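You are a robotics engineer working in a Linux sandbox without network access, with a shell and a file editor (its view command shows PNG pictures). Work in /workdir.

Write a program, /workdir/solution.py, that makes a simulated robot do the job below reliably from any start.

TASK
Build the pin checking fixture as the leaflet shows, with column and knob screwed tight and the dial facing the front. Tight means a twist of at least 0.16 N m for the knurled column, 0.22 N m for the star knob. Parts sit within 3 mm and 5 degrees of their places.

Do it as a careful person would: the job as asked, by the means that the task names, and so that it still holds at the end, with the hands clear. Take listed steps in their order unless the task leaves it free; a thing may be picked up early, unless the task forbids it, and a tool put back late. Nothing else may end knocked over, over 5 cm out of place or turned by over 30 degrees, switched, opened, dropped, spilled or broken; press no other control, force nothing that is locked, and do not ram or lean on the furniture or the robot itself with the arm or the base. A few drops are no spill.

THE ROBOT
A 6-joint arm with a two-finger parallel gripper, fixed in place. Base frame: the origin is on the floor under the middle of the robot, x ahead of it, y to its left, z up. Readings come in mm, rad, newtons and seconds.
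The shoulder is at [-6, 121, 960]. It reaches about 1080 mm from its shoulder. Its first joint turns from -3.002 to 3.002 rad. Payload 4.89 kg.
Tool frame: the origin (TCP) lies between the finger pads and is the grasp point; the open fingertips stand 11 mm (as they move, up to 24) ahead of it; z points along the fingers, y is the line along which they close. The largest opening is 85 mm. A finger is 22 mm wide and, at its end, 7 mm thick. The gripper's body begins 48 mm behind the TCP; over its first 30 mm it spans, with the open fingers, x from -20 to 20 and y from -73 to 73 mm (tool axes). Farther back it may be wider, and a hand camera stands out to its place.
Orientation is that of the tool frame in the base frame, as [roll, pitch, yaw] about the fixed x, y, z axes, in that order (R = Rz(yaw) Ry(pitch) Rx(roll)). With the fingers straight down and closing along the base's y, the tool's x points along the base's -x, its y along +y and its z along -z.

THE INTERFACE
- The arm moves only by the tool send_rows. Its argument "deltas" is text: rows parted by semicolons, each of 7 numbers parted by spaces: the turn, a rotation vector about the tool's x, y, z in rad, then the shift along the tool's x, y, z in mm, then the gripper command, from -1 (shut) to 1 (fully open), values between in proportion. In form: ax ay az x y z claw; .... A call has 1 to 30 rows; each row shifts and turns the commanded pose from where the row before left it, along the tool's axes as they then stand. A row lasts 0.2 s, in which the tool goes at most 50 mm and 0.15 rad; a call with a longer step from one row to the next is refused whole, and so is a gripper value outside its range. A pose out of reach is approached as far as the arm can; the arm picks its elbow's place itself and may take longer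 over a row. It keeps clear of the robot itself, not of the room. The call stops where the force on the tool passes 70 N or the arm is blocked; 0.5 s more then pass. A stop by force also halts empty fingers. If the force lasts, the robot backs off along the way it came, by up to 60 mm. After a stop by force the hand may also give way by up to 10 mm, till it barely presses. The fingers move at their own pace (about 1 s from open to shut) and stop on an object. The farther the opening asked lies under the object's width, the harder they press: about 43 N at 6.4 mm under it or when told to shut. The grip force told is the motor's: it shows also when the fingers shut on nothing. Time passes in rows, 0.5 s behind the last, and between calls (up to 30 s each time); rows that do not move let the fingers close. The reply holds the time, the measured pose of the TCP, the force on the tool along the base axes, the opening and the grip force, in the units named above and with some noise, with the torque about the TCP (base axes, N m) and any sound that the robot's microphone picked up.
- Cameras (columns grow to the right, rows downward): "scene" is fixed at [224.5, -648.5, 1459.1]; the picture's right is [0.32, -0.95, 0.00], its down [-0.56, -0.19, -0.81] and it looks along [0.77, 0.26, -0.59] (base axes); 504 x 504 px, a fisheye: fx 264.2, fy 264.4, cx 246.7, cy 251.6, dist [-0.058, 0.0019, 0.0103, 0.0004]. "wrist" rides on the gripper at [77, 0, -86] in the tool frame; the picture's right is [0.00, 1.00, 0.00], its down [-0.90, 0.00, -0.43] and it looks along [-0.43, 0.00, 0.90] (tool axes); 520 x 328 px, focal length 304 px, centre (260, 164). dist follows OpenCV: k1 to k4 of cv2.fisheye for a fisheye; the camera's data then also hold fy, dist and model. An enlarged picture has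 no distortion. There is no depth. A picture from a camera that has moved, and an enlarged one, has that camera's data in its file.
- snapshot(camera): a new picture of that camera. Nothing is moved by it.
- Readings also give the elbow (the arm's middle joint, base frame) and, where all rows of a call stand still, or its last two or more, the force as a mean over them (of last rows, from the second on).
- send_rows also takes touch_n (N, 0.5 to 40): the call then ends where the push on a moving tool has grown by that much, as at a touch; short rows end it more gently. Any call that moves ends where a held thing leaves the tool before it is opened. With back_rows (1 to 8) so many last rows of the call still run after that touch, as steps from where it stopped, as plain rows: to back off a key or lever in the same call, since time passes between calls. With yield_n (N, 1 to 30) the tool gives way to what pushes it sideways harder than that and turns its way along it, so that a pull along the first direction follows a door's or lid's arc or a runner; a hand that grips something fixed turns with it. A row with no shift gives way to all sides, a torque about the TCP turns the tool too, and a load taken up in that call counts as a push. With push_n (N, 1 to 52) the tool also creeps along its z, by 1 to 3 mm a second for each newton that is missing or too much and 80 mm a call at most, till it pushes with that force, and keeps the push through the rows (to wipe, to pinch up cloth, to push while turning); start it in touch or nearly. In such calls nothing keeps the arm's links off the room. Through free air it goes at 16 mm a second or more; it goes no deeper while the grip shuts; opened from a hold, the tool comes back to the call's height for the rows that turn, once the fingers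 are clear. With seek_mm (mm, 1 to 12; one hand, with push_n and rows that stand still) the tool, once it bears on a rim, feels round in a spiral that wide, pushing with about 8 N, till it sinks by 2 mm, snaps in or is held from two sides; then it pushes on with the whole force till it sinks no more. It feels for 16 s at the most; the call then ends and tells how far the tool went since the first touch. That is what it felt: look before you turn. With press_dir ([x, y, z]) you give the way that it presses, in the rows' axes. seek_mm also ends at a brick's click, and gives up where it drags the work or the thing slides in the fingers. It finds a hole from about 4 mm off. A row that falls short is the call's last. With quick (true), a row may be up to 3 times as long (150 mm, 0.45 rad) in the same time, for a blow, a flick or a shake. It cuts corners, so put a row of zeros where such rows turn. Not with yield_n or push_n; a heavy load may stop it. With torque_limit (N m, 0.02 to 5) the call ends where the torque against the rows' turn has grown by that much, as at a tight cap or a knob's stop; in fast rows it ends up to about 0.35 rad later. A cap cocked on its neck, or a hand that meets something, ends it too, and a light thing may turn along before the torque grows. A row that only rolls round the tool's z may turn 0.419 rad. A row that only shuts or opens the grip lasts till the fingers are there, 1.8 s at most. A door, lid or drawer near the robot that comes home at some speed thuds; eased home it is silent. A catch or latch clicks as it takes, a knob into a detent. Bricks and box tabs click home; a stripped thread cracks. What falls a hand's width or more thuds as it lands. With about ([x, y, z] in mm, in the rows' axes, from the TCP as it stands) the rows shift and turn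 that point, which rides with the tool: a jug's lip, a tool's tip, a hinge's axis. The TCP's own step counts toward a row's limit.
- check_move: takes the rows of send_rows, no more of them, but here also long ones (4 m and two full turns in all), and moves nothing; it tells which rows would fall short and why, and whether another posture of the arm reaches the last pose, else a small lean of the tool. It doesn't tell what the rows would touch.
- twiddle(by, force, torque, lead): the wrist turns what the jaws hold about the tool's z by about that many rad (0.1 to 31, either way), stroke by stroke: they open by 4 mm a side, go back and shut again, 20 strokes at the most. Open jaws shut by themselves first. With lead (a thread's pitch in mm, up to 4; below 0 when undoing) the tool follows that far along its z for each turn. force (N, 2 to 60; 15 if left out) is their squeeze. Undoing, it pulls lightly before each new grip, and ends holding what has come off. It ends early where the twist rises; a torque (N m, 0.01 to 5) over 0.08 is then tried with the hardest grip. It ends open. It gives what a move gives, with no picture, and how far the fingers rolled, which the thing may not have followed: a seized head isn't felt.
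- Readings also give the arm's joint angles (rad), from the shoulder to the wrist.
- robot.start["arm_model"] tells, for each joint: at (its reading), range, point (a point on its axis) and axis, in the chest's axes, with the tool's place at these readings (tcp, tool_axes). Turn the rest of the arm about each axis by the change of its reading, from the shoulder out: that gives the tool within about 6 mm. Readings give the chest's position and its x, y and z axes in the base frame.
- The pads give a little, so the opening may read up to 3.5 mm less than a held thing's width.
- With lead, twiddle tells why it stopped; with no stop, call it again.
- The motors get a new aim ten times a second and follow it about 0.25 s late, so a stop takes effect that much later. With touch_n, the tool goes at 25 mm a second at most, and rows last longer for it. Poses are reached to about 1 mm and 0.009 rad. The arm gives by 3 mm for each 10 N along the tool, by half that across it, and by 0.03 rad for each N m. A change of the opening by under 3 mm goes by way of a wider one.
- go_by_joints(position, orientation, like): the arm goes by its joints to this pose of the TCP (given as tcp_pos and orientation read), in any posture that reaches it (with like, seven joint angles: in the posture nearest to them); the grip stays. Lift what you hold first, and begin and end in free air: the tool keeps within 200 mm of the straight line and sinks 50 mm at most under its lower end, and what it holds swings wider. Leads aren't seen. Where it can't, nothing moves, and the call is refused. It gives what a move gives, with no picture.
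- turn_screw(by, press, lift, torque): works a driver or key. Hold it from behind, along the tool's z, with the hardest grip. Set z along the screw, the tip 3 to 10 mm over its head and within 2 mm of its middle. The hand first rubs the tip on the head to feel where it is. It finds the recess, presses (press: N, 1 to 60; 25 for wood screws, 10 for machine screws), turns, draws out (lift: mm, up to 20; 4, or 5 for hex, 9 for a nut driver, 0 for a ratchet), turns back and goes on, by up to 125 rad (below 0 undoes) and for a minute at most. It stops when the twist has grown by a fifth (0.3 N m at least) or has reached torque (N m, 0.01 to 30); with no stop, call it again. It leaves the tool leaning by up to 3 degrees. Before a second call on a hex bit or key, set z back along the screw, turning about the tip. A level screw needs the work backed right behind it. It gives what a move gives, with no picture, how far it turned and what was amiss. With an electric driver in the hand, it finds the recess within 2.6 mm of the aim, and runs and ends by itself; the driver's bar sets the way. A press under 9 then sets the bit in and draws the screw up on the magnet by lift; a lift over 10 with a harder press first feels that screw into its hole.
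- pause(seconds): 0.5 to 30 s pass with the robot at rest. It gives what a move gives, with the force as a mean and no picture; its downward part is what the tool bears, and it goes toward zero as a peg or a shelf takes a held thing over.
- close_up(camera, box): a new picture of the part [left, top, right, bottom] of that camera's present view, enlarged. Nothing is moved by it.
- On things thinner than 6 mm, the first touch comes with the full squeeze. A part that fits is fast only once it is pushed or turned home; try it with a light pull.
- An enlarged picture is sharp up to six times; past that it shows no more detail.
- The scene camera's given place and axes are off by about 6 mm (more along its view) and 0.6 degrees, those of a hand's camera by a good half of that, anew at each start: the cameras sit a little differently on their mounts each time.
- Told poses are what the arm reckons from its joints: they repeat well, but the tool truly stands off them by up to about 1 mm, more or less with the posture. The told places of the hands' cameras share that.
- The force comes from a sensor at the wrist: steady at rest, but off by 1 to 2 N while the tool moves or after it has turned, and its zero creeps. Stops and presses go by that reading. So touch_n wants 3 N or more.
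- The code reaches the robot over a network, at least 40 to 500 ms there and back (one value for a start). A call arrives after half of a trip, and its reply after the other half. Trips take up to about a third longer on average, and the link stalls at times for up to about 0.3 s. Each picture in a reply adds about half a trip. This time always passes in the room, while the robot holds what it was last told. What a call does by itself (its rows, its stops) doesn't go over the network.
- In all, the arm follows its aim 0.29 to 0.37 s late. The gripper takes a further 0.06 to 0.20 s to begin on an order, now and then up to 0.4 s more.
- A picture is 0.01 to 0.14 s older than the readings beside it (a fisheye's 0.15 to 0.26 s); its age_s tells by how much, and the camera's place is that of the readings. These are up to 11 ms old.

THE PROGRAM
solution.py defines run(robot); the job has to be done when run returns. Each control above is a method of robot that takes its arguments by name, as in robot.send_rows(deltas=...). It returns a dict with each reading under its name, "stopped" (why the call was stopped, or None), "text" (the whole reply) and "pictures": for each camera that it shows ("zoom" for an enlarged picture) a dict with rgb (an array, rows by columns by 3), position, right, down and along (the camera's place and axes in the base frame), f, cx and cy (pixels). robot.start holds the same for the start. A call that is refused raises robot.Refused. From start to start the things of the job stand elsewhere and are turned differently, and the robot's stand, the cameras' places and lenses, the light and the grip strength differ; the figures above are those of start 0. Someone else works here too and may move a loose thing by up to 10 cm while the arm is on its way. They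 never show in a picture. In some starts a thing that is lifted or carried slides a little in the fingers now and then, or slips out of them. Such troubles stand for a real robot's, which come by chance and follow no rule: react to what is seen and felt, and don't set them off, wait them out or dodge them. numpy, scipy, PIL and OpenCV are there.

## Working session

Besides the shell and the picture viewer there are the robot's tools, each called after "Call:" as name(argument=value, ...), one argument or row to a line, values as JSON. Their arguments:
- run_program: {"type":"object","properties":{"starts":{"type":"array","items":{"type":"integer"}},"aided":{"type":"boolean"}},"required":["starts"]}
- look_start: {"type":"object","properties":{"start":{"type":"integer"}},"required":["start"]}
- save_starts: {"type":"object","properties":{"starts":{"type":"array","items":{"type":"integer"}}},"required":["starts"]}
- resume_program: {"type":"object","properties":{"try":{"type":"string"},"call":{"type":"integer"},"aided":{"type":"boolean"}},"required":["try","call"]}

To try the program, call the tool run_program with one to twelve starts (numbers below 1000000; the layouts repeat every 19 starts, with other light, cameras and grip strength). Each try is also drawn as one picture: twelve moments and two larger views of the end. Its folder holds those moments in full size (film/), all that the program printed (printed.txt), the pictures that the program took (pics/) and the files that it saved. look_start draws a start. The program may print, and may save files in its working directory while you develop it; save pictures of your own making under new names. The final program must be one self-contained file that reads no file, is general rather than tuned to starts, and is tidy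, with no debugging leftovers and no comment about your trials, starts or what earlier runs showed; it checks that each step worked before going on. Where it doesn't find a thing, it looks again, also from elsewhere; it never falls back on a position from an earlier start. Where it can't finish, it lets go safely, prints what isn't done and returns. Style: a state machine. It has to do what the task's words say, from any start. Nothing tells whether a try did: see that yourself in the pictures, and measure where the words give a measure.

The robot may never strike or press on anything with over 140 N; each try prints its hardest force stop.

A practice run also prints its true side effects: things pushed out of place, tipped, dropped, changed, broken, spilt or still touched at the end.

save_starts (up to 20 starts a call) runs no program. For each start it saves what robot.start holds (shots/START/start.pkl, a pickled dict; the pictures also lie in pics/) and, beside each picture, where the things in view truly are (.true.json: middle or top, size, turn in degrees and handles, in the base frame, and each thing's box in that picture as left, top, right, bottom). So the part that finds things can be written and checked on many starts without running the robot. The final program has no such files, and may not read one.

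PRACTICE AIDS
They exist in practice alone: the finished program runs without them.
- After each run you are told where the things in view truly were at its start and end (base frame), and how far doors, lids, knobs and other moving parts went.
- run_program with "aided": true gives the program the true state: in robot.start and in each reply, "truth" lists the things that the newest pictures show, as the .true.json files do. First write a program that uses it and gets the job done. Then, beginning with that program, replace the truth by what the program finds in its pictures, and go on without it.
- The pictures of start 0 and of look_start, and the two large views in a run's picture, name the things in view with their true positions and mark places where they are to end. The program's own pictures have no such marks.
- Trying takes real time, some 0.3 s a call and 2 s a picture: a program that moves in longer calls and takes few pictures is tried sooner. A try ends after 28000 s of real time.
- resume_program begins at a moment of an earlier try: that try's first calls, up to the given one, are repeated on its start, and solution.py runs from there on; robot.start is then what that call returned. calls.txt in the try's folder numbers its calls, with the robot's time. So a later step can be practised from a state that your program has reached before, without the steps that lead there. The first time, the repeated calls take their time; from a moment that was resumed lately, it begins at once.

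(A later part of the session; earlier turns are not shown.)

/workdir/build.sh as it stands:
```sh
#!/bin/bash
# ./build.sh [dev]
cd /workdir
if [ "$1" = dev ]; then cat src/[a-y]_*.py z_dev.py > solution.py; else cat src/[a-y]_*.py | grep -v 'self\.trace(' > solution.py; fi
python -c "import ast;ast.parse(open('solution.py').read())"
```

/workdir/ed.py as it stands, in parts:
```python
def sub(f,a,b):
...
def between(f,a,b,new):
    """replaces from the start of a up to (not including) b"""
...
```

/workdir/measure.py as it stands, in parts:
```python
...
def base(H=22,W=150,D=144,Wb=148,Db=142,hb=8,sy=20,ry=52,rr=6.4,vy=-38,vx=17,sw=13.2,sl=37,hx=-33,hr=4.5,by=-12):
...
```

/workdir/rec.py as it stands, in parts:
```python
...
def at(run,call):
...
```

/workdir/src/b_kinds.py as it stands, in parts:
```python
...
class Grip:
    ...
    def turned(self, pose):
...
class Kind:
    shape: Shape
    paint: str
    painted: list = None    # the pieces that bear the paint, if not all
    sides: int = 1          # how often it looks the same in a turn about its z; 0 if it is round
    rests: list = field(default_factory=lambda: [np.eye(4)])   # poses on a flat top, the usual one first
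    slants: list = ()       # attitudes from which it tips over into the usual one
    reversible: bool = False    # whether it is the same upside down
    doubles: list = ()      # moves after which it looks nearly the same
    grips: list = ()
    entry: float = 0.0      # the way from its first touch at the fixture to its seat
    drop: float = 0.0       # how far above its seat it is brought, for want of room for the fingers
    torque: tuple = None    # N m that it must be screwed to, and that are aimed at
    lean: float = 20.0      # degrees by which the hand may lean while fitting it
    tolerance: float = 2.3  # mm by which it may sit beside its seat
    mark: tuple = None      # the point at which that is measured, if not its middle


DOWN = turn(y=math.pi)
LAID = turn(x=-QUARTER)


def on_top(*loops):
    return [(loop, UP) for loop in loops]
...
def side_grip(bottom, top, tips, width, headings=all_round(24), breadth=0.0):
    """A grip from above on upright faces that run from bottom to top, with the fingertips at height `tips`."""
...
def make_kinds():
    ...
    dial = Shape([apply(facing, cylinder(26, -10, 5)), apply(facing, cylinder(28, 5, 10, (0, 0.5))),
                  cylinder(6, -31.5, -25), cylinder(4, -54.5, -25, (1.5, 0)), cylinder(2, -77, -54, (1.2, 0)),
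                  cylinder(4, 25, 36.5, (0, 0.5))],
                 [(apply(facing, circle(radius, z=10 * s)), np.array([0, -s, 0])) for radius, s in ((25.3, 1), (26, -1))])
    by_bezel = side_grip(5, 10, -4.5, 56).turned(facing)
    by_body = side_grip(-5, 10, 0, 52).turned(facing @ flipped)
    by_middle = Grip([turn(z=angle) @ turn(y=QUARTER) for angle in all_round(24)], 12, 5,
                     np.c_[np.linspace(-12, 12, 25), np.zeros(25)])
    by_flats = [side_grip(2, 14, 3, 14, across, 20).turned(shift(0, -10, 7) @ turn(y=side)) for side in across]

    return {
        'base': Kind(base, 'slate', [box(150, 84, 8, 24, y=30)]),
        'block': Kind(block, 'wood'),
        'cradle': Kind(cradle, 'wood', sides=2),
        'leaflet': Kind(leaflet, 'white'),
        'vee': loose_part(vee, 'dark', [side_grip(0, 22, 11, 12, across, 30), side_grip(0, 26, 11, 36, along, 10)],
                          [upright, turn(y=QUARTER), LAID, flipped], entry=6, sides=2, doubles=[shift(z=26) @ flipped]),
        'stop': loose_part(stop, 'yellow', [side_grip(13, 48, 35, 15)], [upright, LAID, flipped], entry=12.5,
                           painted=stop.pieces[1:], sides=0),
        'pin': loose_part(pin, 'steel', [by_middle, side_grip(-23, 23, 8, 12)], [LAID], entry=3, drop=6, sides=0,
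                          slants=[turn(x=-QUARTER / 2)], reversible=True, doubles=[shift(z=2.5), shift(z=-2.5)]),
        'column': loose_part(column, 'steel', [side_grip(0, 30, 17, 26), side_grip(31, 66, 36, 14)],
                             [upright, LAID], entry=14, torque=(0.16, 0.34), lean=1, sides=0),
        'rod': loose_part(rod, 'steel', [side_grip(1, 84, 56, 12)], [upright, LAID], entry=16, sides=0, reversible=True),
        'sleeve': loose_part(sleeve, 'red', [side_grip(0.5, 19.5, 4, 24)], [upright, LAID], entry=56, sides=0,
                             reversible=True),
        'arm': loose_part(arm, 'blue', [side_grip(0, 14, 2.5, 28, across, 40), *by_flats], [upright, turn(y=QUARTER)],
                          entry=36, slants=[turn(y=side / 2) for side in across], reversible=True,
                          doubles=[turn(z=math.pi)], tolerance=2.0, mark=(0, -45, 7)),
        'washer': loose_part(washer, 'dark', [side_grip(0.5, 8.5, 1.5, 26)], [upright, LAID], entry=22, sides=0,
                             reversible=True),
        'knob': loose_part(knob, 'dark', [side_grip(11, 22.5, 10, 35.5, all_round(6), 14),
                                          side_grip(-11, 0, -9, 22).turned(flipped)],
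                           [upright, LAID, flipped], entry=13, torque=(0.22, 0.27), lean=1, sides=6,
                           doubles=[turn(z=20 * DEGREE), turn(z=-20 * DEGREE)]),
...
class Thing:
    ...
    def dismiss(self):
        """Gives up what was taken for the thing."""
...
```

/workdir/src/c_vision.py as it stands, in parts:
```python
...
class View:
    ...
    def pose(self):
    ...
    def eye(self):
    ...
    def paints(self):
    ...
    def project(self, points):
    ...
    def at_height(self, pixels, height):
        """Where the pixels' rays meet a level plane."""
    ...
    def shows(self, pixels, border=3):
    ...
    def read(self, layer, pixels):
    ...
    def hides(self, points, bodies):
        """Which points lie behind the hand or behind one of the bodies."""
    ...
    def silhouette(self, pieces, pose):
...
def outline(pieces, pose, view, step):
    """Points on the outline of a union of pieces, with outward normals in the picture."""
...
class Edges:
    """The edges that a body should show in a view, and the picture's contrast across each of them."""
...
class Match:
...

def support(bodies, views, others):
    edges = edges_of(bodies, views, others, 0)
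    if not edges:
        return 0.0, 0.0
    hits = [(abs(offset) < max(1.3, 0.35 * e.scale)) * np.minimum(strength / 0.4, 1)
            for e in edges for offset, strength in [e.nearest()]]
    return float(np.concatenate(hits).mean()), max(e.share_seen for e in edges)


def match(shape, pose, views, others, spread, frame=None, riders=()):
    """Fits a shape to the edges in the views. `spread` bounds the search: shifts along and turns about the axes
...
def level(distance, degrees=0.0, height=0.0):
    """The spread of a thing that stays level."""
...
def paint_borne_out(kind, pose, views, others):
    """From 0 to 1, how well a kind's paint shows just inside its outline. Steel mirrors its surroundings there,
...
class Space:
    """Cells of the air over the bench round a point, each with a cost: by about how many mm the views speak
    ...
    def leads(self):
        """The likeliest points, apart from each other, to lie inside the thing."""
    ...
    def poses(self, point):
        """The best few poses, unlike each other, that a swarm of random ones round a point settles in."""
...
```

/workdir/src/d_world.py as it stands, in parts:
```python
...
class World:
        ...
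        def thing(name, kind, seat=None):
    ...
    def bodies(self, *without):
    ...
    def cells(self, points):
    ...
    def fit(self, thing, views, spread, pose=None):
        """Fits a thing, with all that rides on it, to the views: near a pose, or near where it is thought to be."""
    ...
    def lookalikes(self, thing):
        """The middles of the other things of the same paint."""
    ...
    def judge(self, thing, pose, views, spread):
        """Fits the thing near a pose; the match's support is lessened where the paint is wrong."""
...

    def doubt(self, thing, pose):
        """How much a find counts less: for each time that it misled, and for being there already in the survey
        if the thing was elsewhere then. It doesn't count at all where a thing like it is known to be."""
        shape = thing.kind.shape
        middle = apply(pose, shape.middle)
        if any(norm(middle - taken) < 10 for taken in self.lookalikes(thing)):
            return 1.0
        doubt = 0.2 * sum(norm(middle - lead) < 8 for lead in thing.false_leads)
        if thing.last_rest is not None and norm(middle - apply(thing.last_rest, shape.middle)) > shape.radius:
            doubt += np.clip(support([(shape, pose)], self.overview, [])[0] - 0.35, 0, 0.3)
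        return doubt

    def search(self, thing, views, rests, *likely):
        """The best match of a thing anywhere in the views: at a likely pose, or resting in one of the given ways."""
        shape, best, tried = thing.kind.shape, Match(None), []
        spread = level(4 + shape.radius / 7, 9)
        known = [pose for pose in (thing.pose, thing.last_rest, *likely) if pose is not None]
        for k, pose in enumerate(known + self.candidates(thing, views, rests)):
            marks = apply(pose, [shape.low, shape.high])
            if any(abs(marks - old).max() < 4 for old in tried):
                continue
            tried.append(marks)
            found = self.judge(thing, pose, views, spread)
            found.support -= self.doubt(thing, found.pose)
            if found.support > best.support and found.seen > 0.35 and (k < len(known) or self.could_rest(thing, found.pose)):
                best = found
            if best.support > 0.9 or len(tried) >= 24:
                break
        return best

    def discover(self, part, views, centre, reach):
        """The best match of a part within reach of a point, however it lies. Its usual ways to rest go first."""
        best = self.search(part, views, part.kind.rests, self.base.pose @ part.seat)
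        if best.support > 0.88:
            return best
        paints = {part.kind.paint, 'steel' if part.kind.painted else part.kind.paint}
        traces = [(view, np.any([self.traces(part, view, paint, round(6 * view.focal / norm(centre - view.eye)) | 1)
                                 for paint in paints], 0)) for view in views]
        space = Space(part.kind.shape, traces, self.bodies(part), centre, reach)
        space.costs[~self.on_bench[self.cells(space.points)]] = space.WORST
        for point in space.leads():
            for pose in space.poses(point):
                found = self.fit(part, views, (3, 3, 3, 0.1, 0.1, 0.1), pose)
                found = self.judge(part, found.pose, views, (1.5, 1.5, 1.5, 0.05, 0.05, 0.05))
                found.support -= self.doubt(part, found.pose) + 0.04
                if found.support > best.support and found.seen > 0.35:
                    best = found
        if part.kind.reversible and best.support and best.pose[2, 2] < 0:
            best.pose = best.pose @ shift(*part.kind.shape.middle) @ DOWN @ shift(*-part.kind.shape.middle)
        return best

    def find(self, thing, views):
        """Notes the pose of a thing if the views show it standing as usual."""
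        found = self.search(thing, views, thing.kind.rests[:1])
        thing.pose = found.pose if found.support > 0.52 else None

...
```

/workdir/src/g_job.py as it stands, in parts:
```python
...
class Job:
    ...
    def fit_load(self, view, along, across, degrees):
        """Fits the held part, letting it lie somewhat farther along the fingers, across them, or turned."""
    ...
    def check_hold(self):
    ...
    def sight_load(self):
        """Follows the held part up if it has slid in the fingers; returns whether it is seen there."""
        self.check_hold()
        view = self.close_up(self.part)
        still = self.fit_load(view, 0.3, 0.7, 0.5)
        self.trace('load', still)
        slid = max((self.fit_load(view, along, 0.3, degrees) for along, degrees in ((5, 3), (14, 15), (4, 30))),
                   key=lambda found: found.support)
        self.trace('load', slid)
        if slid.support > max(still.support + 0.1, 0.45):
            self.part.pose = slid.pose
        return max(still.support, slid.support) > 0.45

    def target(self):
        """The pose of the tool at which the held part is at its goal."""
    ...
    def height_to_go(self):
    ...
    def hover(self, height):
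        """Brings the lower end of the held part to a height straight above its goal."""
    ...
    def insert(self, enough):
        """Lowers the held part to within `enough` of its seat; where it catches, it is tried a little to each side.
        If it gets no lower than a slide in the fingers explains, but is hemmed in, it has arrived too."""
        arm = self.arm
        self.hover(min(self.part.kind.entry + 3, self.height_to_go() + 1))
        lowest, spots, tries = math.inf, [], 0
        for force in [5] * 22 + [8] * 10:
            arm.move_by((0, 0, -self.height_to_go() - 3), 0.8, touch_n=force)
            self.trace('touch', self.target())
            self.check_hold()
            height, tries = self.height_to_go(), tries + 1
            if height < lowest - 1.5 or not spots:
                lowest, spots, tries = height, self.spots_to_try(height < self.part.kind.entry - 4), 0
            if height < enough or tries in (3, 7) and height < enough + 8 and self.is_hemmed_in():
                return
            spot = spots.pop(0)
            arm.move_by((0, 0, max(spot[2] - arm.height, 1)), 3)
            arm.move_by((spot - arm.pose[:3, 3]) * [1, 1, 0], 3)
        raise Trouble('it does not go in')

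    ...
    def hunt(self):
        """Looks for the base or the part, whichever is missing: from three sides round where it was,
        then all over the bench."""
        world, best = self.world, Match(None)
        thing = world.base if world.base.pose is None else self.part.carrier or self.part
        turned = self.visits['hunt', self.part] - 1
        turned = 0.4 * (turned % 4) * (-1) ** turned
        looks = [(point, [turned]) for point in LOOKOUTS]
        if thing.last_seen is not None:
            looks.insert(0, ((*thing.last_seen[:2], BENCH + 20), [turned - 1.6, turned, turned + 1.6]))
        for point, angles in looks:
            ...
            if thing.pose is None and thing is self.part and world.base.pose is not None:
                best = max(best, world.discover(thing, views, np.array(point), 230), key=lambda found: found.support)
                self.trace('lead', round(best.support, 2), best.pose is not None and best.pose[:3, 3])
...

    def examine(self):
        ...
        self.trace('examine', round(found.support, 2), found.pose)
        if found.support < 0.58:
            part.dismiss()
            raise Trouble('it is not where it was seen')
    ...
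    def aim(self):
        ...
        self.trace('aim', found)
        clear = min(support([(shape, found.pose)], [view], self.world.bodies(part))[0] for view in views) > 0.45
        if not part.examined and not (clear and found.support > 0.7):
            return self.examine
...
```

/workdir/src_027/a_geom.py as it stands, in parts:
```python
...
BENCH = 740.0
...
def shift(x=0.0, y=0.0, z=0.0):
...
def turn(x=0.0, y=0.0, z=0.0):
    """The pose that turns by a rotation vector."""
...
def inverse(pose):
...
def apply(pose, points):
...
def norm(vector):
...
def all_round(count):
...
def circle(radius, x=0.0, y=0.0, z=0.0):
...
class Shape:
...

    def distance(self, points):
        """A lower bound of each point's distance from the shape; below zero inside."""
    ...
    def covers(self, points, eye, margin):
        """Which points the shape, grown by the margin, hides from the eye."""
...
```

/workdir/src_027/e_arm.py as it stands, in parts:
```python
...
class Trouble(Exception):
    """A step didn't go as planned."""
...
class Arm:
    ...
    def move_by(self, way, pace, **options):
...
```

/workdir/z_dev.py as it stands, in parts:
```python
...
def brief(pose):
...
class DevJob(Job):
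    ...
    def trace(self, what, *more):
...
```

```bash
cd /workdir && cat z_dev.py ed.py rec.py t_hunt.py t_find.py ts.sh; ls
```

```text
# ---------------------------------------------------------------- development only
import pickle, time, traceback
np.set_printoptions(precision=2, suppress=True, linewidth=200)


class Recorder:
    def __init__(self, robot):
        self._robot, self.start, self.Refused = robot, robot.start, robot.Refused
        self.log = [('start', {}, self._lean(robot.start))]

    def _lean(self, reply):
        return {k: ({n: {a: b for a, b in p.items() if a != 'rgb'} for n, p in v.items()} if k == 'pictures' else v)
                for k, v in reply.items()}

    def __getattr__(self, name):
        def call(**kw):
            try:
                reply = getattr(self._robot, name)(**kw)
            except self.Refused as e:
                self.log.append((name, kw, {'refused': str(e)}))
                raise
            self.log.append((name, kw, self._lean(reply)))
            return reply
        return call


NAMES = {'base': 'fixture base', 'block': 'parts block', 'cradle': 'pin cradle', 'left vee block': 'vee block', 'right vee block': 'vee block'}


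def brief(pose):
    return np.r_[pose[:3, 3], turn_vector(pose) / DEGREE]


def truth_pose(thing, t):
    rest = thing.kind.rests[0]
    pts = apply(rest, thing.kind.shape.points)
    yaw = t['yaw'] * DEGREE
    return shift(*t['centre']) @ turn(z=yaw) @ shift(*-(pts.min(0) + pts.max(0)) / 2) @ rest


PATIENCE = 10
STATES = 'survey calibrate choose hunt examine locate prepare aim grip lift carry seat screw tighten release set_down verify inspect recover finish'.split()


def dump_state(job):
    w = job.world
    names = {id(t): t.name for t in w.things}
    return dict(things={t.name: (names.get(id(t.carrier)), t.place, (t.last_seen, getattr(t, 'last_rest', None)), list(t.false_leads)) for t in w.things},
                maps=(np.packbits(w.bare), np.packbits(w.on_bench), np.packbits(w.clutter), w.border), shaken=job.shaken,
                camera=(job.camera.correction, job.camera.bench_tint, job.camera.mount, job.camera.plain.focal, job.camera.plain.centre, job.camera.plain.size))


def load_state(job, state):
    w = job.world
    named = {t.name: t for t in w.things}
    for name, (carrier, place, last_seen, leads) in state['things'].items():
        t = named[name]
        t.carrier, t.place, (t.last_seen, t.last_rest), t.false_leads = named.get(carrier), place, last_seen, leads
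    w.bare, w.on_bench, w.clutter = (np.unpackbits(m)[:w.bare.size].reshape(w.bare.shape).astype(bool) for m in state['maps'][:3])
    w.border, job.shaken, job.calibrated = state['maps'][3], state['shaken'], True
    c = job.camera
    c.correction, c.bench_tint, c.mount, c.plain.focal, c.plain.centre, c.plain.size = state['camera']


RESUME = None
DROPS = 0
EXPERIMENT = None


class DevJob(Job):
    def __init__(self, robot):
        if RESUME:
            robot.start = dict(robot.pause(seconds=0.5), pictures=robot.snapshot(camera='wrist')['pictures'])
        super().__init__(robot)
        self.states = {}
        if RESUME:
            load_state(self, RESUME)
            self.survey = (lambda: EXPERIMENT(self)) if EXPERIMENT else (lambda: self.choose)
        for name in STATES:
            self.wrap(name, getattr(self, name))
        self.dice = np.random.default_rng(int(robot.start['pictures']['wrist']['rgb'].sum()))
        self.to_drop = [self.world.parts[k] for k in self.dice.permutation(12)[:DROPS]] if isinstance(DROPS, int) else [self.world.named[n] for n in DROPS]

    def travel(self, goal):
        if self.load in self.to_drop and self.plan.fitting:
            self.to_drop.remove(self.load)
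            route = self.planner.route(self.arm.pose, goal, self.arm.opening, self.load)
            k = self.dice.integers(0, len(route) - 1)
            if k:
                self.arm.follow(route[:k], 0)
            self.arm.opening = min(OPEN, self.arm.width + 12)
            self.arm.follow(route[k:k + 3], 1)
            self.arm.set_opening(0, 2)
            print('INJECTED DROP', self.load.name, 'row', k, 'of', len(route), self.arm.pose[:3, 3].round(), 'base', self.world.base.middle.round())
            raise Trouble('dropped')
        super().travel(goal)

    def wrap(self, name, state):
        def wrapped():
            return self.enter(state)
        wrapped.__name__ = name
        setattr(self, name, wrapped)

    def enter(self, state):
        print('>>', state.__name__, self.part.name if self.part else '', 'call', len(self.robot.log) - 1, 't=%.0f' % self.arm.reply['time'])
        if state.__name__ == 'choose':
            self.states[len(self.robot.log) - 1] = dump_state(self)
        if state.__name__ == 'release':
            self.at_release = self.arm.pose, self.part.place if self.load else None
        result = state()
        if state.__name__ == 'verify' and self.at_release[1] is not None and self.part.pose is not None:
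            tool, place = self.at_release
            true = inverse(tool) @ self.part.pose
            print('   IN-HAND error (tool frame)', true[:3, 3] - place[:3, 3], 'tilt %.1f' % (angle_between(true[:3, 2], place[:3, 2]) / DEGREE))
        if state.__name__ == 'calibrate':
            self.use_truth()
        if state.__name__ == 'prepare':
            p = self.plan
            print('   plan', self.part.name, 'FIT' if p.fitting else 'MOVE', 'w', p.width, 'open', p.opening, 'lean pick %.0f' % (lean_of(self.part.pose @ p.hold) / DEGREE),
                  'tips', apply(p.hold, [0, 0, finger_reach(p.width)]).round(1), 'goal', brief(p.goal).round(0))
        return result

    def use_truth(self):
        truth = {(t['name'], tuple(t['centre'])): t for _, _, r in self.robot.log for t in r.get('truth') or []}
        truth = list(truth.values())
        for thing in self.world.things if truth else ():
            if thing.carrier:
                continue
            if thing is self.world.leaflet:
                print('   leaflet', None if thing.pose is None else brief(thing.pose)[[0, 1, 5]], [t['centre'] for t in truth if t['name'] == 'leaflet'][:1])
                continue
            c = [t for t in truth if t['name'] == NAMES.get(thing.name, thing.name)]
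            if not c:
                print('   no truth for', thing.name)
                continue
            t = min(c, key=lambda t: norm(thing.middle - t['centre'])) if thing.pose is not None else c[0]
            truth.remove(t)
            if thing.pose is None or norm(thing.middle - t['centre']) > 6:
                print('   WRONG', thing.name, None if thing.pose is None else thing.middle, t['centre'])

    def trace(self, what, *more):
        arm, out = self.arm, []
        for m in more:
            if isinstance(m, Match):
                part = next((t for t in more if isinstance(t, Thing)), self.part)
                old = self.world.base.pose if what == 'base' else part.pose
                frame = arm.pose if what == 'load' else self.world.base.pose if what in ('verify', 'inspect') else np.eye(4)
                d = np.r_[frame[:3, :3].T @ (m.pose[:3, 3] - old[:3, 3]), frame[:3, :3].T @ turn_vector(m.pose @ inverse(old)) / DEGREE]
                out.append('s=%.2f seen=%.2f ' % (m.support, m.seen) + (str(brief(m.pose)[[0, 1, 2, 5]]) if what == 'base' else str(d)))
            elif what == 'examine' and isinstance(m, np.ndarray):
                mid = apply(m, self.part.kind.shape.middle)
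                out.append('%s tilt %.0f' % (mid.round(), math.degrees(math.acos(np.clip(m[2, 2], -1, 1)))))
                T = [t for _, _, r in self.robot.log for t in r.get('truth') or [] if t['name'] == NAMES.get(self.part.name, self.part.name)][-2:]
                if T:
                    t = min(T, key=lambda t: norm(mid - t['centre']))
                    out.append('TRUE d=%.1f tilt %d' % (norm(mid - t['centre']), t['tilt']))
            elif isinstance(m, np.ndarray) and m.ndim == 2:
                out.append('off %s F %s w %.1f %s' % (np.r_[arm.pose[:3, 3] - m[:3, 3], turn_vector(arm.pose @ inverse(m)) / DEGREE],
                                                   np.array(arm.reply.get('mean force', arm.reply['wrist_force'])), arm.width, (arm.reply['stopped'] or '').split('; the comm')[0].replace('the force on the tool changed by as much as was asked', 'touch')))
                extra = [l for l in arm.reply['text'].split('\n') if ':' not in l or l.split(':')[0] not in arm.reply]
                out.append(' '.join(extra)[:300] if what == 'twiddle' else '')
            else:
                out.append(m.name if isinstance(m, Thing) else str(m))
        if what == 'calibration':
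            out.append(str(brief(self.camera.correction)))
        print('  ', what, *out)


def run(robot):
    import sys
    robot = Recorder(robot)
    job = DevJob(robot)
    out, sys.stdout = sys.stdout, open('trace.txt', 'w')
    try:
        job.run()
    except Exception:
        print(traceback.format_exc())
    finally:
        pickle.dump(robot.log, open('log.pkl', 'wb'))
        pickle.dump(job.states, open('states.pkl', 'wb'))
        sys.stdout.close()
        sys.stdout = out
def sub(f,a,b):
    f='/workdir/'+(f if '.' in f else 'src/'+[x for x in __import__("os").listdir("/workdir/src") if x.startswith(f+"_")][0])
    s=open(f).read(); assert s.count(a)==1,(f,a,s.count(a)); open(f,'w').write(s.replace(a,b))
def between(f,a,b,new):
    """replaces from the start of a up to (not including) b"""
    f='/workdir/'+(f if '.' in f else 'src/'+[x for x in __import__("os").listdir("/workdir/src") if x.startswith(f+"_")][0])
    s=open(f).read(); assert s.count(a)==1,(f,a,s.count(a)); i=s.index(a); j=s.index(b,i+1) if b else len(s); open(f,'w').write(s[:i]+new+s[j:])
"""job,view = at(RUN, call): the world as of the last 'choose' before the call, and view(call)."""
from replay import *
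def at(run,call):
    d='/workdir/runs/'+run; P=Player(d); L=P.all; states=pickle.load(open(d+'/states.pkl','rb'))
    job=DevJob(P); load_state(job,states[max(k for k in states if k<=call)])
    def view(c):
        c=min(i for i in P.files if i>=c)
        j=max(i for i in range(c) if 'tcp_pos' in L[i][2]); job.arm.note(L[j][2])
        v=View(job.camera,list(P.full(c)['pictures'].values())[0],job.arm.pose,job.arm.width); v.call=c; return v
    def views(c,n): return [view(i) for i in sorted(P.files) if i>c][:n] if False else [view(i) for i in [i for i in sorted(P.files) if i>c][:n]]
    def truth(name,c,near=None):
        name=NAMES.get(name,name)
        for i in range(c,-1,-1):
            T=[t for t in L[i][2].get('truth') or [] if t['name']==name]
            if near is not None: T=[t for t in T if min([norm(np.array(t['centre'])-m) for m in near]+[99])>8]
            if T: return T[0]
    first=max([i for i,l in enumerate(L[:60]) if l[0]=='close_up' and l[1]['box']==TILES[0]][::6])
    job.world.overview=views(first-1,12)
    return job,views,truth
def tilt(pose): return math.degrees(math.acos(np.clip(pose[2,2],-1,1)))
"""python t_hunt.py [filter]: all recorded first hunts and examinations, against the truth"""
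from rec import *
import re
from multiprocessing import Pool
def cases():
    for d in sorted(glob.glob('runs/0[23]*')):
        if d<'runs/027' or not os.path.exists(d+'/trace.txt'): continue
        run=os.path.basename(d); last=None; n=0
        for l in open(d+'/trace.txt'):
            m=re.match(r'>> (hunt|examine) (.*) call (\d+)',l)
            if l.startswith(('>> lift','>> verify')): n=0
            if m and all(a in run+m.group(2) for a in sys.argv[1:]):
                n+=1
                if n<=2: yield run,m.group(1),m.group(2),int(m.group(3))
def one(case):
    run,what,name,c=case
    job,views,truth=at(run,c); w=job.world; th=w.named[name]; V=views(c,3); th.false_leads=[]
    t=truth(name,V[-1].call,w.lookalikes(th)); 
    if t is None: return None
    true=np.array(t['centre'],float); centre=V[1].at_height(V[1].centre,BENCH+20 if what=='hunt' else true[2])
    if norm(centre-true)>(200 if what=='hunt' else 15): return None
    th.carrier=th.place=None; t0=time.time()
    f=w.discover(th,V,centre,230 if what=='hunt' else th.kind.shape.radius+22)
    if f.pose is None: return '%s %s %s %d NONE'%case
    th.pose=f.pose; d=norm(th.middle-true); dt=abs(tilt(f.pose)-t['tilt']); dt=min(dt,abs(180-tilt(f.pose)-t['tilt'])) if th.kind.reversible else dt
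    if 'dial' in name: dt=0
    return '%s %s %s %d '%case+'%.0fs s=%.2f d=%.1f tilt %.0f/%d'%(time.time()-t0,f.support,d,tilt(f.pose),t['tilt'])+(' BAD' if d>(12 if what=='hunt' else 2.5) or what!='hunt' and dt>5 else '')
if __name__=='__main__':
    with Pool(2) as p:
        R=[r for r in p.imap(one,list(cases())) if r]
    low=[r for r in R if 'BAD' in r or 'NONE' in r or float(re.search(r's=(\S+)',r).group(1))<float(os.environ.get('LOW',.78))]
    print('\n'.join(low)); print(len(R),'cases')
"""python t_find.py RUN...: survey detection against the truth in the run's log."""
from replay import *
from multiprocessing import Pool
def one(d):
    t0=time.time(); DevJob.use_truth=lambda s:None
    class Done(BaseException): pass
    def stop(s): raise Stop
    Job.choose=stop
    cal=[]; DevJob.trace=lambda s,what,*m: cal.append(m[0])
    job=replay('runs/'+d); w=job.world
    truth=list({(t['name'],tuple(t['centre'])):t for _,_,r in job.robot.log for t in r.get('truth') or []}.values()); out=[]
    for th in w.things:
        c=[t for t in truth if t['name']==NAMES.get(th.name,th.name)]
        if th.pose is None: out.append(th.name+':none'+('' if c else '(unseen)')); continue
        if not c: out.append(th.name+':no truth '+str(th.middle.round())); continue
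        t=min(c,key=lambda t:norm(th.middle-t['centre'])); dd=norm(th.middle-t['centre'])
        s=support([th.body],w.overview,w.bodies(th))[0]
        if dd>(15 if th is w.leaflet else 4) or s<.7: out.append('%s d=%.0f s=%.2f'%(th.name,dd,s))
    return '%s %.0fs cal %.2f %s '%(d,time.time()-t0,cal[0],brief(job.camera.correction))+' | '.join(out)
if __name__=='__main__':
    with Pool(2) as p:
        for r in p.imap(one,sys.argv[1:]): print(r,flush=True)
#!/bin/bash
# short trace: troubles, plans that are not plain, verifies out of the ordinary
for d in "$@"; do echo "=== $d"; python - "$d" <<'P'
import sys,re
out=[];touch=0
for l in open('/workdir/runs/%s/trace.txt'%sys.argv[1]):
    l=l.rstrip()
    if l.startswith('   touch'): touch+=1; continue
    if l.startswith('   twist'):
        if not out or not out[-1].startswith('   twist'): out.append('   twist')
        out[-1]+=' '+l.split()[1]; continue
    if l.startswith('>>'):
        if l.split()[1]=='tighten' and out and out[-1].startswith('   twist'): out[-1]+=' |'
        if touch>1: out.append('   touches %d'%touch)
        touch=0; last=l
        if l.split()[1] in('hunt','recover','finish','set_down','inspect'): out.append(l)
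        continue
    m=re.search(r's=([0-9.]+)',l)
    if l.startswith(('   base','   load','   aim','   inspect')) and m and float(m.group(1))>=0.62: continue
    if l.startswith(('   grip','   hover','   set down','   leaflet [')): continue
    if l.startswith('   twiddle') and (l.endswith('  ') or 'rose to the torque' in l or l.split()[-2]=='w'): continue
    if l.startswith('   calibration') and float(l.split()[1])>0.85: continue
    if l.startswith('   plan') and ' FIT ' in l: continue
    if l.startswith('   IN-HAND'):
        v=[float(x) for x in re.findall(r'-?\d+\.?\d*',l)]
        if max(map(abs,v[:3]))<1.5 and v[3]<3: continue
    if l.startswith('   verify'):
        a,c,b=map(float,re.search(r'misfit (\S+) mm (\S+) up (\S+) deg',l).groups())
        if a<1.6 and c<2 and b<3.4 and float(m.group(1))>0.6: continue
    out.append(l[:170]+('' if l.startswith('   plan') else '  @'+' '.join(last.split()[1:2]+last.split()[-2:-1])))
print('\n'.join(out[:int(__import__('os').environ.get('N',40))]))
P
done
build.sh
colours.py
dbg1.py
dbg10.py
dbg11.py
dbg12.py
dbg13.py
dbg14.py
dbg2.py
dbg3.py
dbg4.py
dbg5.py
dbg6.py
dbg7.py
dbg8.py
dbg9.py
dev.py
dev_fit.py
drops.py
ed.py
ev.py
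exp1.py
exp2.py
grip_ov.py
mark.py
measure.py
mkstate.py
mont.py
motion_dev.py
ortho.py
pics
pv.py
rec.py
replay.py
resume.py
runs
shots
show_truth.py
solution.py
src
src_026
src_027
st.py
start0
t_dial.py
t_disc.py
t_find.py
t_hunt.py
t_leaf.py
t_pin.py
t_plan.py
t_rest.py
t_survey.py
t_vee.py
tr.sh
tri.py
tru.py
ts.sh
z_dev.py
```

```bash
cd /workdir && cp -r src src_028 && export OMP_NUM_THREADS=1 && python - <<'E'
from ed import sub, between
between('c','def paint_borne_out','def blobs','''def paint_borne_out(kind, pose, views, others):
    """From 0 to 1, how well a kind's paint shows just inside its outline. Steel mirrors its surroundings there,
    so for it a little of its own tint anywhere is enough."""
    painted, enough = [], 0.18 if kind.paint == 'steel' else 0.55
    for view in views:
        if kind.paint == 'steel':
            painted += list(view.paints['steel'][view.silhouette(kind.shape.pieces, pose)])
            continue
        points, normals = outline(kind.painted or kind.shape.pieces, pose, view, 3)
        pixels = view.project(points) - normals * max(2.5, 1.5 * view.focal / norm(pose[:3, 3] - view.eye))
        behind = kind.shape.covers(apply(inverse(pose), points), apply(inverse(pose), view.eye), -0.5)
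        painted += list(view.read(view.paints[kind.paint], pixels[view.shows(pixels) & ~behind & ~view.hides(points, others)]))
    return min(1.0, np.mean(painted) / enough) if painted else 1.0


''')
E
./build.sh dev && time python t_hunt.py; cat replay.py t_rest.py t_plan.py drops.py
```

```text
027_start11 hunt reference pin 439 6s s=0.71 d=8.2 tilt 17/90
027_start11 hunt reference pin 453 13s s=0.76 d=2.9 tilt 89/90
027_start12 hunt brass bush 432 1s s=0.58 d=1.0 tilt 90/90
027_start13 hunt reference pin 159 19s s=0.71 d=3.4 tilt 90/90
027_start13 hunt reference pin 188 21s s=0.74 d=0.9 tilt 90/90
027_start13 hunt reference pin 214 6s s=0.77 d=53.4 tilt 90/90 BAD
028_start38 hunt reference pin 153 11s s=0.67 d=4.9 tilt 90/90
028_start38 examine reference pin 159 11s s=0.75 d=0.4 tilt 90/90
028_start38 hunt guide rod 261 5s s=0.73 d=0.8 tilt 0/0
028_start40 hunt left vee block 48 12s s=0.62 d=1.7 tilt 113/0
028_start40 hunt brass bush 510 5s s=0.72 d=0.3 tilt 0/0
028_start40 examine brass bush 516 2s s=0.77 d=1.1 tilt 7/0 BAD
028_start41 hunt brass bush 542 5s s=0.70 d=0.8 tilt 0/0
028_start42 hunt reference pin 204 10s s=0.76 d=19.7 tilt 90/87 BAD
028_start44 hunt right vee block 150 7s s=0.52 d=341.6 tilt 125/90 BAD
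028_start49 hunt gauge arm 352 12s s=0.76 d=2.7 tilt 46/15
028_start49 examine gauge arm 358 13s s=0.75 d=1.6 tilt 59/15 BAD
98 cases
"""from replay import *; job=replay('runs/014_start6', upto=call) re-runs the current code against the recorded replies."""
from dev import *
class Stop(BaseException): pass
class Player:
    class Refused(Exception): pass
    def __init__(s,d,upto=None):
        s.d=d; s.all=pickle.load(open(d+'/log.pkl','rb')); s.upto=upto or len(s.all)-1; s.log=[s.all[0]]
        fs=sorted((f for f in glob.glob(d+'/pics/*.png') if 'scene' not in f),key=lambda f:int(os.path.basename(f).split('_')[0])); s.files=dict(zip([i for i,l in enumerate(s.all) if l[2].get('pictures')],fs)); s.start=s.full(0)
    def full(s,i):
        r=dict(s.all[i][2])
        r['pictures']={n:dict(p,rgb=cv2.imread(s.files[i])[:,:,::-1].copy()) for n,p in r.get('pictures',{}).items() if n!='scene'}
        return r
    def __getattr__(s,name):
        def call(**kw):
            i=len(s.log)
            if i>s.upto or s.all[i][0]!=name: print('STOP at',i,name); raise Stop
            s.log.append(s.all[i])
            if 'refused' in s.all[i][2]: raise s.Refused(s.all[i][2]['refused'])
            return s.full(i)
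        return call
def replay(d,upto=None,quiet=True):
    import io,contextlib
    job=DevJob(Player(d,upto)); job.taken=[]; pic=job.picture
    def picture(*a): v=pic(*a); v.call=len(job.robot.log)-1; job.taken.append(v); return v
    job.picture=picture
    with contextlib.redirect_stdout(io.StringIO() if quiet else sys.stdout):
        try: job.run()
        except Stop: pass
    return job
def show(d,calls,out='pics/d.png',cols=3,quiet=True):
    """Overlays, for the pictures at these calls, the world as believed right after the state that took them."""
    import io,contextlib
    job=DevJob(Player(d,None)); ims={}; pend=[]; pic=job.picture
    def flush():
        for v in pend: 
            b=job.world.bodies(); ims[v.call]=draw(v,b); cv2.putText(ims[v.call],str(v.call),(4,16),0,.55,(0,0,255),2)
        pend.clear()
    def picture(*a):
        v=pic(*a); v.call=len(job.robot.log)-1
        if v.call in calls: pend.append(v)
        return v
    job.picture=picture; ent=job.enter; fol=job.arm.follow
    def enter(s):
        try: return ent(s)
        finally:
            flush()
            if len(ims)==len(calls): raise Stop
    def follow(*a,**k):
        if job.load: flush()
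        return fol(*a,**k)
    job.enter=enter; job.arm.follow=follow
    with contextlib.redirect_stdout(io.StringIO() if quiet else sys.stdout):
        try: job.run()
        except Stop: pass
    L=[ims[c] for c in calls if c in ims]; L+=[L[0]*0]*(-len(L)%cols)
    cv2.imwrite(out,np.vstack([np.hstack(L[i:i+cols]) for i in range(0,len(L),cols)])); return job
if __name__=='__main__': show(sys.argv[1],[int(a) for a in sys.argv[2:]])
"""re-orientation plans for all rests and some odd poses"""
from dev import *
from multiprocessing import Pool
def one(s):
    pics=sv(s); st=pickle.load(open(f'shots/{s}/start.pkl','rb'))
    class R: start=st
    job=Job(R); w=job.world
    truth=list({(t['name'],tuple(t['centre'])):t for p in pics for t in p['truth']}.values())
    for th in w.things:
        c=[t for t in truth if t['name']==NAMES.get(th.name,th.name)]
        if c and not th.carrier: th.pose=truth_pose(th,c[0]); truth.remove(c[0])
    views,_=old_survey(s); w.map_bench(views); w.overview=views; w.find_leaflet(); w.mark_clutter()
    out=[]; rng=np.random.default_rng(s)
    for p in w.parts:
        extra={'dial gauge':[resting(p.kind.shape,turn(y=QUARTER))],'gauge arm':[resting(p.kind.shape,turn(y=-QUARTER))],'knurled column':[resting(p.kind.shape,turn(x=-78*DEGREE))],
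               'star knob':[resting(p.kind.shape,turn(x=50*DEGREE))],'brass bush':[resting(p.kind.shape,turn(x=70*DEGREE))],'reference pin':[resting(p.kind.shape,np.eye(4))]}.get(p.name,[])
        if p.name!='right vee block':
          for k,rest in enumerate(p.kind.rests+extra):
            if k==0 and p.name not in('reference pin','guide rod'): continue
            p.put(None); spot=w.free_spots(p)[0]; p.put(shift(*spot)@turn(z=rng.uniform(-3,3))@rest); seq=[]; t0=time.time()
            for step in range(5):
                pl=job.planner.plan_fitting(p) or job.planner.plan_moving(p)
                if not pl: seq.append('NONE'); break
                l=lean_of(p.pose@pl.hold)/DEGREE
                if pl.fitting: seq.append('F%.0f/%.0f'%(l,lean_of(w.base.pose@pl.goal@pl.hold)/DEGREE)); break
                seq.append('m%.0f/%.0f'%(l,lean_of(pl.goal@pl.hold)/DEGREE)); p.put(pl.goal if min(abs(pl.goal[2,2]-r[2,2])+abs(pl.goal[2,0]-r[2,0]) for r in p.kind.rests)<.01 else shift(*pl.goal[:2,3],BENCH)@p.kind.rests[0])
            out.append('%s%d:%s(%.0fs)'%(p.name.split()[-1],k,'>'.join(seq),time.time()-t0))
        p.put(w.base.pose@p.seat,w.base)
    return '%d '%s+' '.join(out)
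with Pool(2) as p:
    for r in p.imap(one,[int(a) for a in sys.argv[1:]] or range(19)): print(r,flush=True)
from dev import *
from multiprocessing import Pool
def one(s):
    pics=sv(s); st=pickle.load(open(f'shots/{s}/start.pkl','rb'))
    class R: start=st
    job=Job(R); w=job.world
    truth=list({(t['name'],tuple(t['centre'])):t for p in pics for t in p['truth']}.values())
    for th in w.things:
        c=[t for t in truth if t['name']==NAMES.get(th.name,th.name)]
        if c and not th.carrier: th.pose=truth_pose(th,c[0]); truth.remove(c[0])
    views,_=old_survey(s); w.map_bench(views); w.overview=views; w.find_leaflet(); w.mark_clutter()
    out=[]
    for p in w.parts:
        if p.pose is not None:
            t0=time.time(); pl=job.planner.plan_fitting(p) or job.planner.plan_moving(p); dt=time.time()-t0
            if not pl: out.append(p.name+':NONE')
            else:
                l=lean_of(p.pose@pl.hold)/DEGREE; yaw=heading(inverse(p.seat)@pl.goal)/DEGREE
                tips=apply(pl.hold,[0,0,finger_reach(pl.width)]); d=norm(tips-apply(holds(p.kind)[0][np.argmin([norm(h[:3,:2]-pl.hold[:3,:2])+c for h,_,c in zip(*holds(p.kind))])],[0,0,finger_reach(pl.width)]))
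                out.append('%s:%s%s%s%s%s'%(p.name.split()[-1],'d%.0f '%d if d>.5 and l<1 else '','' if pl.fitting else 'MOVE ','L%.0f '%l if l>1 else '','yaw%.0f '%yaw if 'dial' in p.name and pl.fitting else '','%.0fs'%dt if dt>2 else ''))
        p.put(w.base.pose@p.seat,w.base)
    return '%d '%s+' '.join(o for o in out if not o.endswith(':'))
with Pool(2) as p:
    for r in p.imap(one,[int(a) for a in sys.argv[1:]] or range(19)): print(r,flush=True)
"""per dropped part: how it went"""
import sys,re
for run in sys.argv[1:]:
    print('==',run); cur=None; out=[]
    for l in open(f'/workdir/runs/{run}/trace.txt'):
        l=l.rstrip()
        if l.startswith('INJECTED'): out.append('\n  DROP '+l.split()[3]+' r'+l.split()[5]+'/'+l.split()[7]+':'); cur=1
        elif not l.startswith(('>>','   ')) and 'dropped' not in l: out.append(('' if cur else '\n  ')+'['+l[:90]+']'); cur=1
        elif cur and l.startswith('   examine'): out.append('E'+re.sub(r'\[.*\] ','',l[11:]).replace('TRUE ','T:'))
        elif cur and l.startswith('   plan') and 'MOVE' in l: out.append('move')
        elif cur and l.startswith('>> hunt'): out.append('H'+l.split()[-2])
        elif cur and l.startswith('   verify'): out.append('V'); cur=None
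    print(' '.join(out)[:int(__import__('os').environ.get('W',900))])
real	3m32.955s
user	6m56.036s
sys	0m2.681s
```

```bash
cd /workdir && diff -r src src_028 | head -40; tail -3 solution.py
```

```text
diff -r src/c_vision.py src_028/c_vision.py
327,328c327,328
<     so for it a little of its own tint anywhere is enough."""
<     painted, enough = [], 0.18 if kind.paint == 'steel' else 0.55
---
>     so it is known by the glints anywhere on it."""
>     painted, enough = [], 0.12 if kind.paint == 'steel' else 0.55
331c331
<             painted += list(view.paints['steel'][view.silhouette(kind.shape.pieces, pose)])
---
>             painted += list(view.glints[view.silhouette(kind.shape.pieces, pose)])
        pickle.dump(job.states, open('states.pkl', 'wb'))
        sys.stdout.close()
        sys.stdout = out
```

```bash
cd /workdir && export OMP_NUM_THREADS=1 && python - <<'E'
from ed import sub, between
sub('c','''def support(bodies, views, others):''','''def best_of(*matches):
    return max(matches, key=lambda found: found.support)


def support(bodies, views, others):''')
between('d','    def doubt(self','    def search(self','''    def doubt(self, thing, pose):
        """How much a find counts less: for having misled before, and for being there already in the survey if
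        the thing was elsewhere then. It doesn't count at all where a thing like it is known to be."""
        shape = thing.kind.shape
        middle = apply(pose, shape.middle)
        if any(norm(middle - taken) < 10 for taken in self.lookalikes(thing)):
            return 1.0
        misled = sum(norm(middle - lead) < shape.radius for lead in thing.false_leads) if thing.pose is None else 0
        doubt = min(0.15 * misled, 0.35)
        if thing.last_rest is not None and norm(middle - apply(thing.last_rest, shape.middle)) > shape.radius:
            doubt += np.clip(support([(shape, pose)], self.overview, [])[0] - 0.35, 0, 0.3)
        return doubt

''')
between('d','    def discover(self','    def find(self','''    def settle(self, part, pose, views):
        """Fits a part that may lie in any way, from a rough pose."""
        found = self.fit(part, views, (3, 3, 3, 0.1, 0.1, 0.1), pose)
        found = self.judge(part, found.pose, views, (1.5, 1.5, 1.5, 0.05, 0.05, 0.05))
        found.support -= self.doubt(part, found.pose) + 0.04
        return found if found.seen > 0.35 else Match(None)

    def discover(self, part, views, centre, reach):
        """The best match of a part within reach of a point, however it lies. Its usual ways to rest go first."""
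        kind = part.kind
        best = self.search(part, views, kind.rests, self.base.pose @ part.seat)
        if best.support < 0.88:
            paints = {kind.paint, 'steel' if kind.painted else kind.paint}
            traces = [(view, np.any([self.traces(part, view, paint, round(6 * view.focal / norm(centre - view.eye)) | 1)
                                     for paint in paints], 0)) for view in views]
            space = Space(kind.shape, traces, self.bodies(part), centre, reach)
            space.costs[~self.on_bench[self.cells(space.points)]] = space.WORST
            best = best_of(best, *(self.settle(part, pose, views) for point in space.leads() for pose in space.poses(point)))
        if 0.45 < best.support < 0.8:
            rolls = [kind.shape.spun(*axis * angle) for axis in np.eye(3) for angle in (-0.7, -0.35, 0.35, 0.7)]
            best = best_of(best, *(self.settle(part, best.pose @ roll, views) for roll in rolls))
        return Match(kind.usual(best.pose), best.support, best.seen) if best.support else best

''')
sub('a','''    def distance(self, points):''','''    def spun(self, x=0.0, y=0.0, z=0.0):
        """The pose that turns the shape about its middle."""
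        return shift(*self.middle) @ turn(x, y, z) @ shift(*-self.middle)

    def distance(self, points):''')
sub('b','''    mark: tuple = None      # the point at which that is measured, if not its middle
''','''    mark: tuple = None      # the point at which that is measured, if not its middle

    def usual(self, pose):
        """Of the poses in which it looks just the same, the one nearest to a way in which it rests."""
        flips = [np.eye(4)] + self.reversible * [self.shape.spun(y=math.pi)]
        twins = [pose @ flip @ turn(z=angle) for flip in flips for angle in all_round(self.sides or 72)]
        return max(twins, key=lambda twin: max(twin[2, :3] @ rest[2, :3] for rest in self.rests) + twin[2, 2] / 100)
''')
sub('b','''    by_flats = [side_grip(2, 14, 3, 14, across, 20).turned(shift(0, -10, 7) @ turn(y=side)) for side in across]
''','''    by_sides = [side_grip(0, 14, 2.5, 28, across, 40).turned(shift(y=y)) for y in (0, -35, 35)]
    by_flats = [side_grip(2, 14, 3, 14, across, 20).turned(shift(0, -10, 7) @ turn(y=side)) for side in across]
''')
sub('b','''[side_grip(0, 14, 2.5, 28, across, 40), *by_flats]''','''[by_sides[0], *by_flats, *by_sides[1:]]''')
sub('g','''        slid = max((self.fit_load(view, along, 0.3, degrees) for along, degrees in ((5, 3), (14, 15), (4, 30))),
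                   key=lambda found: found.support)
''','''        slid = best_of(*(self.fit_load(view, along, 0.3, degrees) for along, degrees in ((5, 3), (14, 15), (4, 30))))
''')
sub('g','''best = max(best, world.discover(thing, views, np.array(point), 230), key=lambda found: found.support)''','''best = best_of(best, world.discover(thing, views, np.array(point), 230))''')
sub('g','''        clear = min(support([(shape, found.pose)], [view], self.world.bodies(part))[0] for view in views) > 0.45
''','''        clear = all(match(shape, found.pose, [view], self.world.bodies(part), level(1.2, 0, 1.2)).support > 0.45
                    for view in views)
''')
sub('g','''        if found.support < 0.58:
            part.dismiss()''','''        if found.support < 0.64:
            part.dismiss()''')
sub('g','''        arm = self.arm
        self.hover(min(self.part.kind.entry + 3, self.height_to_go() + 1))''','''        arm, kind = self.arm, self.part.kind
        self.hover(min(kind.entry + 3, self.height_to_go() + 1))''')
sub('g','''            arm.move_by((0, 0, -self.height_to_go() - 3), 0.8, touch_n=force)
            self.trace('touch', self.target())
            self.check_hold()
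''','''            touched = arm.move_by((0, 0, kind.drop / 2 - self.height_to_go() - 6), 0.8, touch_n=force)
            self.trace('touch', self.target())
            self.check_hold()
            if not (touched or kind.drop):
                raise Trouble('it meets nothing where its seat should be')
''')
sub('g','height < self.part.kind.entry - 4), 0','height < kind.entry - 4), 0')
E
./build.sh dev && time python t_hunt.py
```

```text
027_start11 hunt reference pin 439 11s s=0.74 d=6.9 tilt 16/90
027_start12 hunt brass bush 432 2s s=0.58 d=1.0 tilt 90/90
027_start13 hunt reference pin 159 20s s=0.71 d=3.4 tilt 90/90
027_start13 hunt reference pin 214 9s s=0.77 d=53.4 tilt 90/90 BAD
028_start38 hunt reference pin 153 14s s=0.67 d=4.9 tilt 90/90
028_start38 examine reference pin 159 15s s=0.75 d=0.4 tilt 90/90
028_start38 hunt guide rod 261 6s s=0.74 d=1.0 tilt 1/0
028_start40 hunt left vee block 48 10s s=0.65 d=1.9 tilt 99/0
028_start40 hunt brass bush 510 6s s=0.72 d=0.3 tilt 0/0
028_start40 examine brass bush 516 3s s=0.77 d=1.1 tilt 7/0 BAD
028_start41 hunt brass bush 542 7s s=0.70 d=0.8 tilt 0/0
028_start42 hunt reference pin 204 17s s=0.85 d=18.5 tilt 90/87 BAD
028_start44 hunt right vee block 150 9s s=0.52 d=341.6 tilt 125/90 BAD
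98 cases
real	4m9.064s
user	8m8.440s
sys	0m2.937s
```

```bash
cd /workdir && export OMP_NUM_THREADS=1 && cat mark.py && cat > t_one.py <<'E'
"""python t_one.py RUN name call [examine]: discover with overlay -> pics/d.png"""
from rec import *
run,name,c=sys.argv[1],sys.argv[2],int(sys.argv[3]); ex=len(sys.argv)>4
job,views,truth=at(run,c); w=job.world; th=w.named[name]; V=views(c,3); th.false_leads=[]
t=truth(name,V[-1].call,w.lookalikes(th)); true=np.array(t['centre'],float); print(t)
centre=V[1].at_height(V[1].centre,true[2] if ex else BENCH+20); th.carrier=th.place=None
f=w.discover(th,V,centre,th.kind.shape.radius+22 if ex else 230); print(f.support,f.seen,brief(f.pose))
S=int(os.environ.get('S',3)); rows=[]
for p in (true,apply(f.pose,th.kind.shape.middle)):
    r=[]
    for v in V:
        px=v.project(p); M=np.array([[S,0,170-S*px[0]],[0,S,130-S*px[1]]]); im=cv2.warpAffine(v.image[:,:,::-1].clip(0,255).astype(np.uint8),M,(340,260),flags=cv2.INTER_CUBIC)
        if p is not true:
            for q in v.project(Edges(v,(th.kind.shape,f.pose),w.bodies(th),0).points): cv2.circle(im,tuple((M@[*q,1]).round().astype(int)),1,(0,0,255),-1)
        r.append(im)
    rows.append(np.hstack(r))
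cv2.imwrite(os.environ.get('O','pics/d.png'),np.vstack(rows))
E
O=pics/d1.png python t_one.py 028_start44 'right vee block' 150 & O=pics/d2.png python t_one.py 028_start42 'reference pin' 204; wait; O=pics/d3.png python t_one.py 028_start40 'left vee block' 48 & O=pics/d4.png python t_one.py 027_start13 'reference pin' 214; wait; python -c "
import cv2,numpy as np
I=[cv2.imread(f'pics/d{k}.png') for k in (1,2,3,4)]
cv2.imwrite('pics/d.png',np.vstack([np.hstack(I[:2]),np.hstack(I[2:])]))"
```

```text
"""python mark.py name RUN call n [RUN call n..]: pictures with the thing's true box"""
from rec import *
name=sys.argv[1]; ims=[]; a=sys.argv[2:]
for run,c,n in zip(a[::3],a[1::3],a[2::3]):
    job,views,truth=at(run,int(c))
    for v in views(int(c),int(n)):
        im=v.image[:,:,::-1].astype(np.uint8).copy(); t=truth(name,v.call); p=v.project(np.array(t['centre'],float))
        cv2.circle(im,tuple(np.clip(p,-999,999).astype(int)),int(45*v.focal/norm(v.eye-t['centre'])),(0,0,255),1); cv2.putText(im,str(v.call),(4,16),0,.55,(0,0,255),2); ims.append(im)
mont(ims,'/workdir/pics/d.png',int(os.environ.get('C',3)),float(os.environ.get('S',1)))
{'name': 'vee block', 'centre': [476.0, 19.0, 746.0], 'size': [12.0, 36.0, 26.0], 'yaw': -25.0, 'tilt': 90, 'foot_top_z': [740.0, 752.0]}
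0.5244689202308654 1.0 [716.2  274.26 779.27 141.12  -5.7  -64.45]
{'name': 'reference pin', 'centre': [492.0, 602.0, 765.0], 'size': [12.0, 12.0, 48.0], 'yaw': -46.0, 'tilt': 87, 'foot_top_z': [758.0, 773.0]}
0.8504109597206115 0.4186046511627907 [498.39 606.3  748.18 -85.43  33.22 -33.26]
{'name': 'reference pin', 'centre': [522.0, 355.0, 786.0], 'size': [12.0, 12.0, 48.0], 'yaw': 180.0, 'tilt': 90, 'foot_top_z': [779.0, 792.0]}
0.7730122804641724 0.6527777777777778 [556.38 363.16 746.   -90.     0.77  -0.77]
{'name': 'vee block', 'centre': [718.0, 185.0, 767.0], 'size': [12.0, 36.0, 26.0], 'yaw': -2.0, 'tilt': 0, 'foot_top_z': [754.0, 780.0]}
0.6452198014963259 0.9305555555555556 [ 718.18  196.53  768.08    6.11  130.98 -111.5 ]
```

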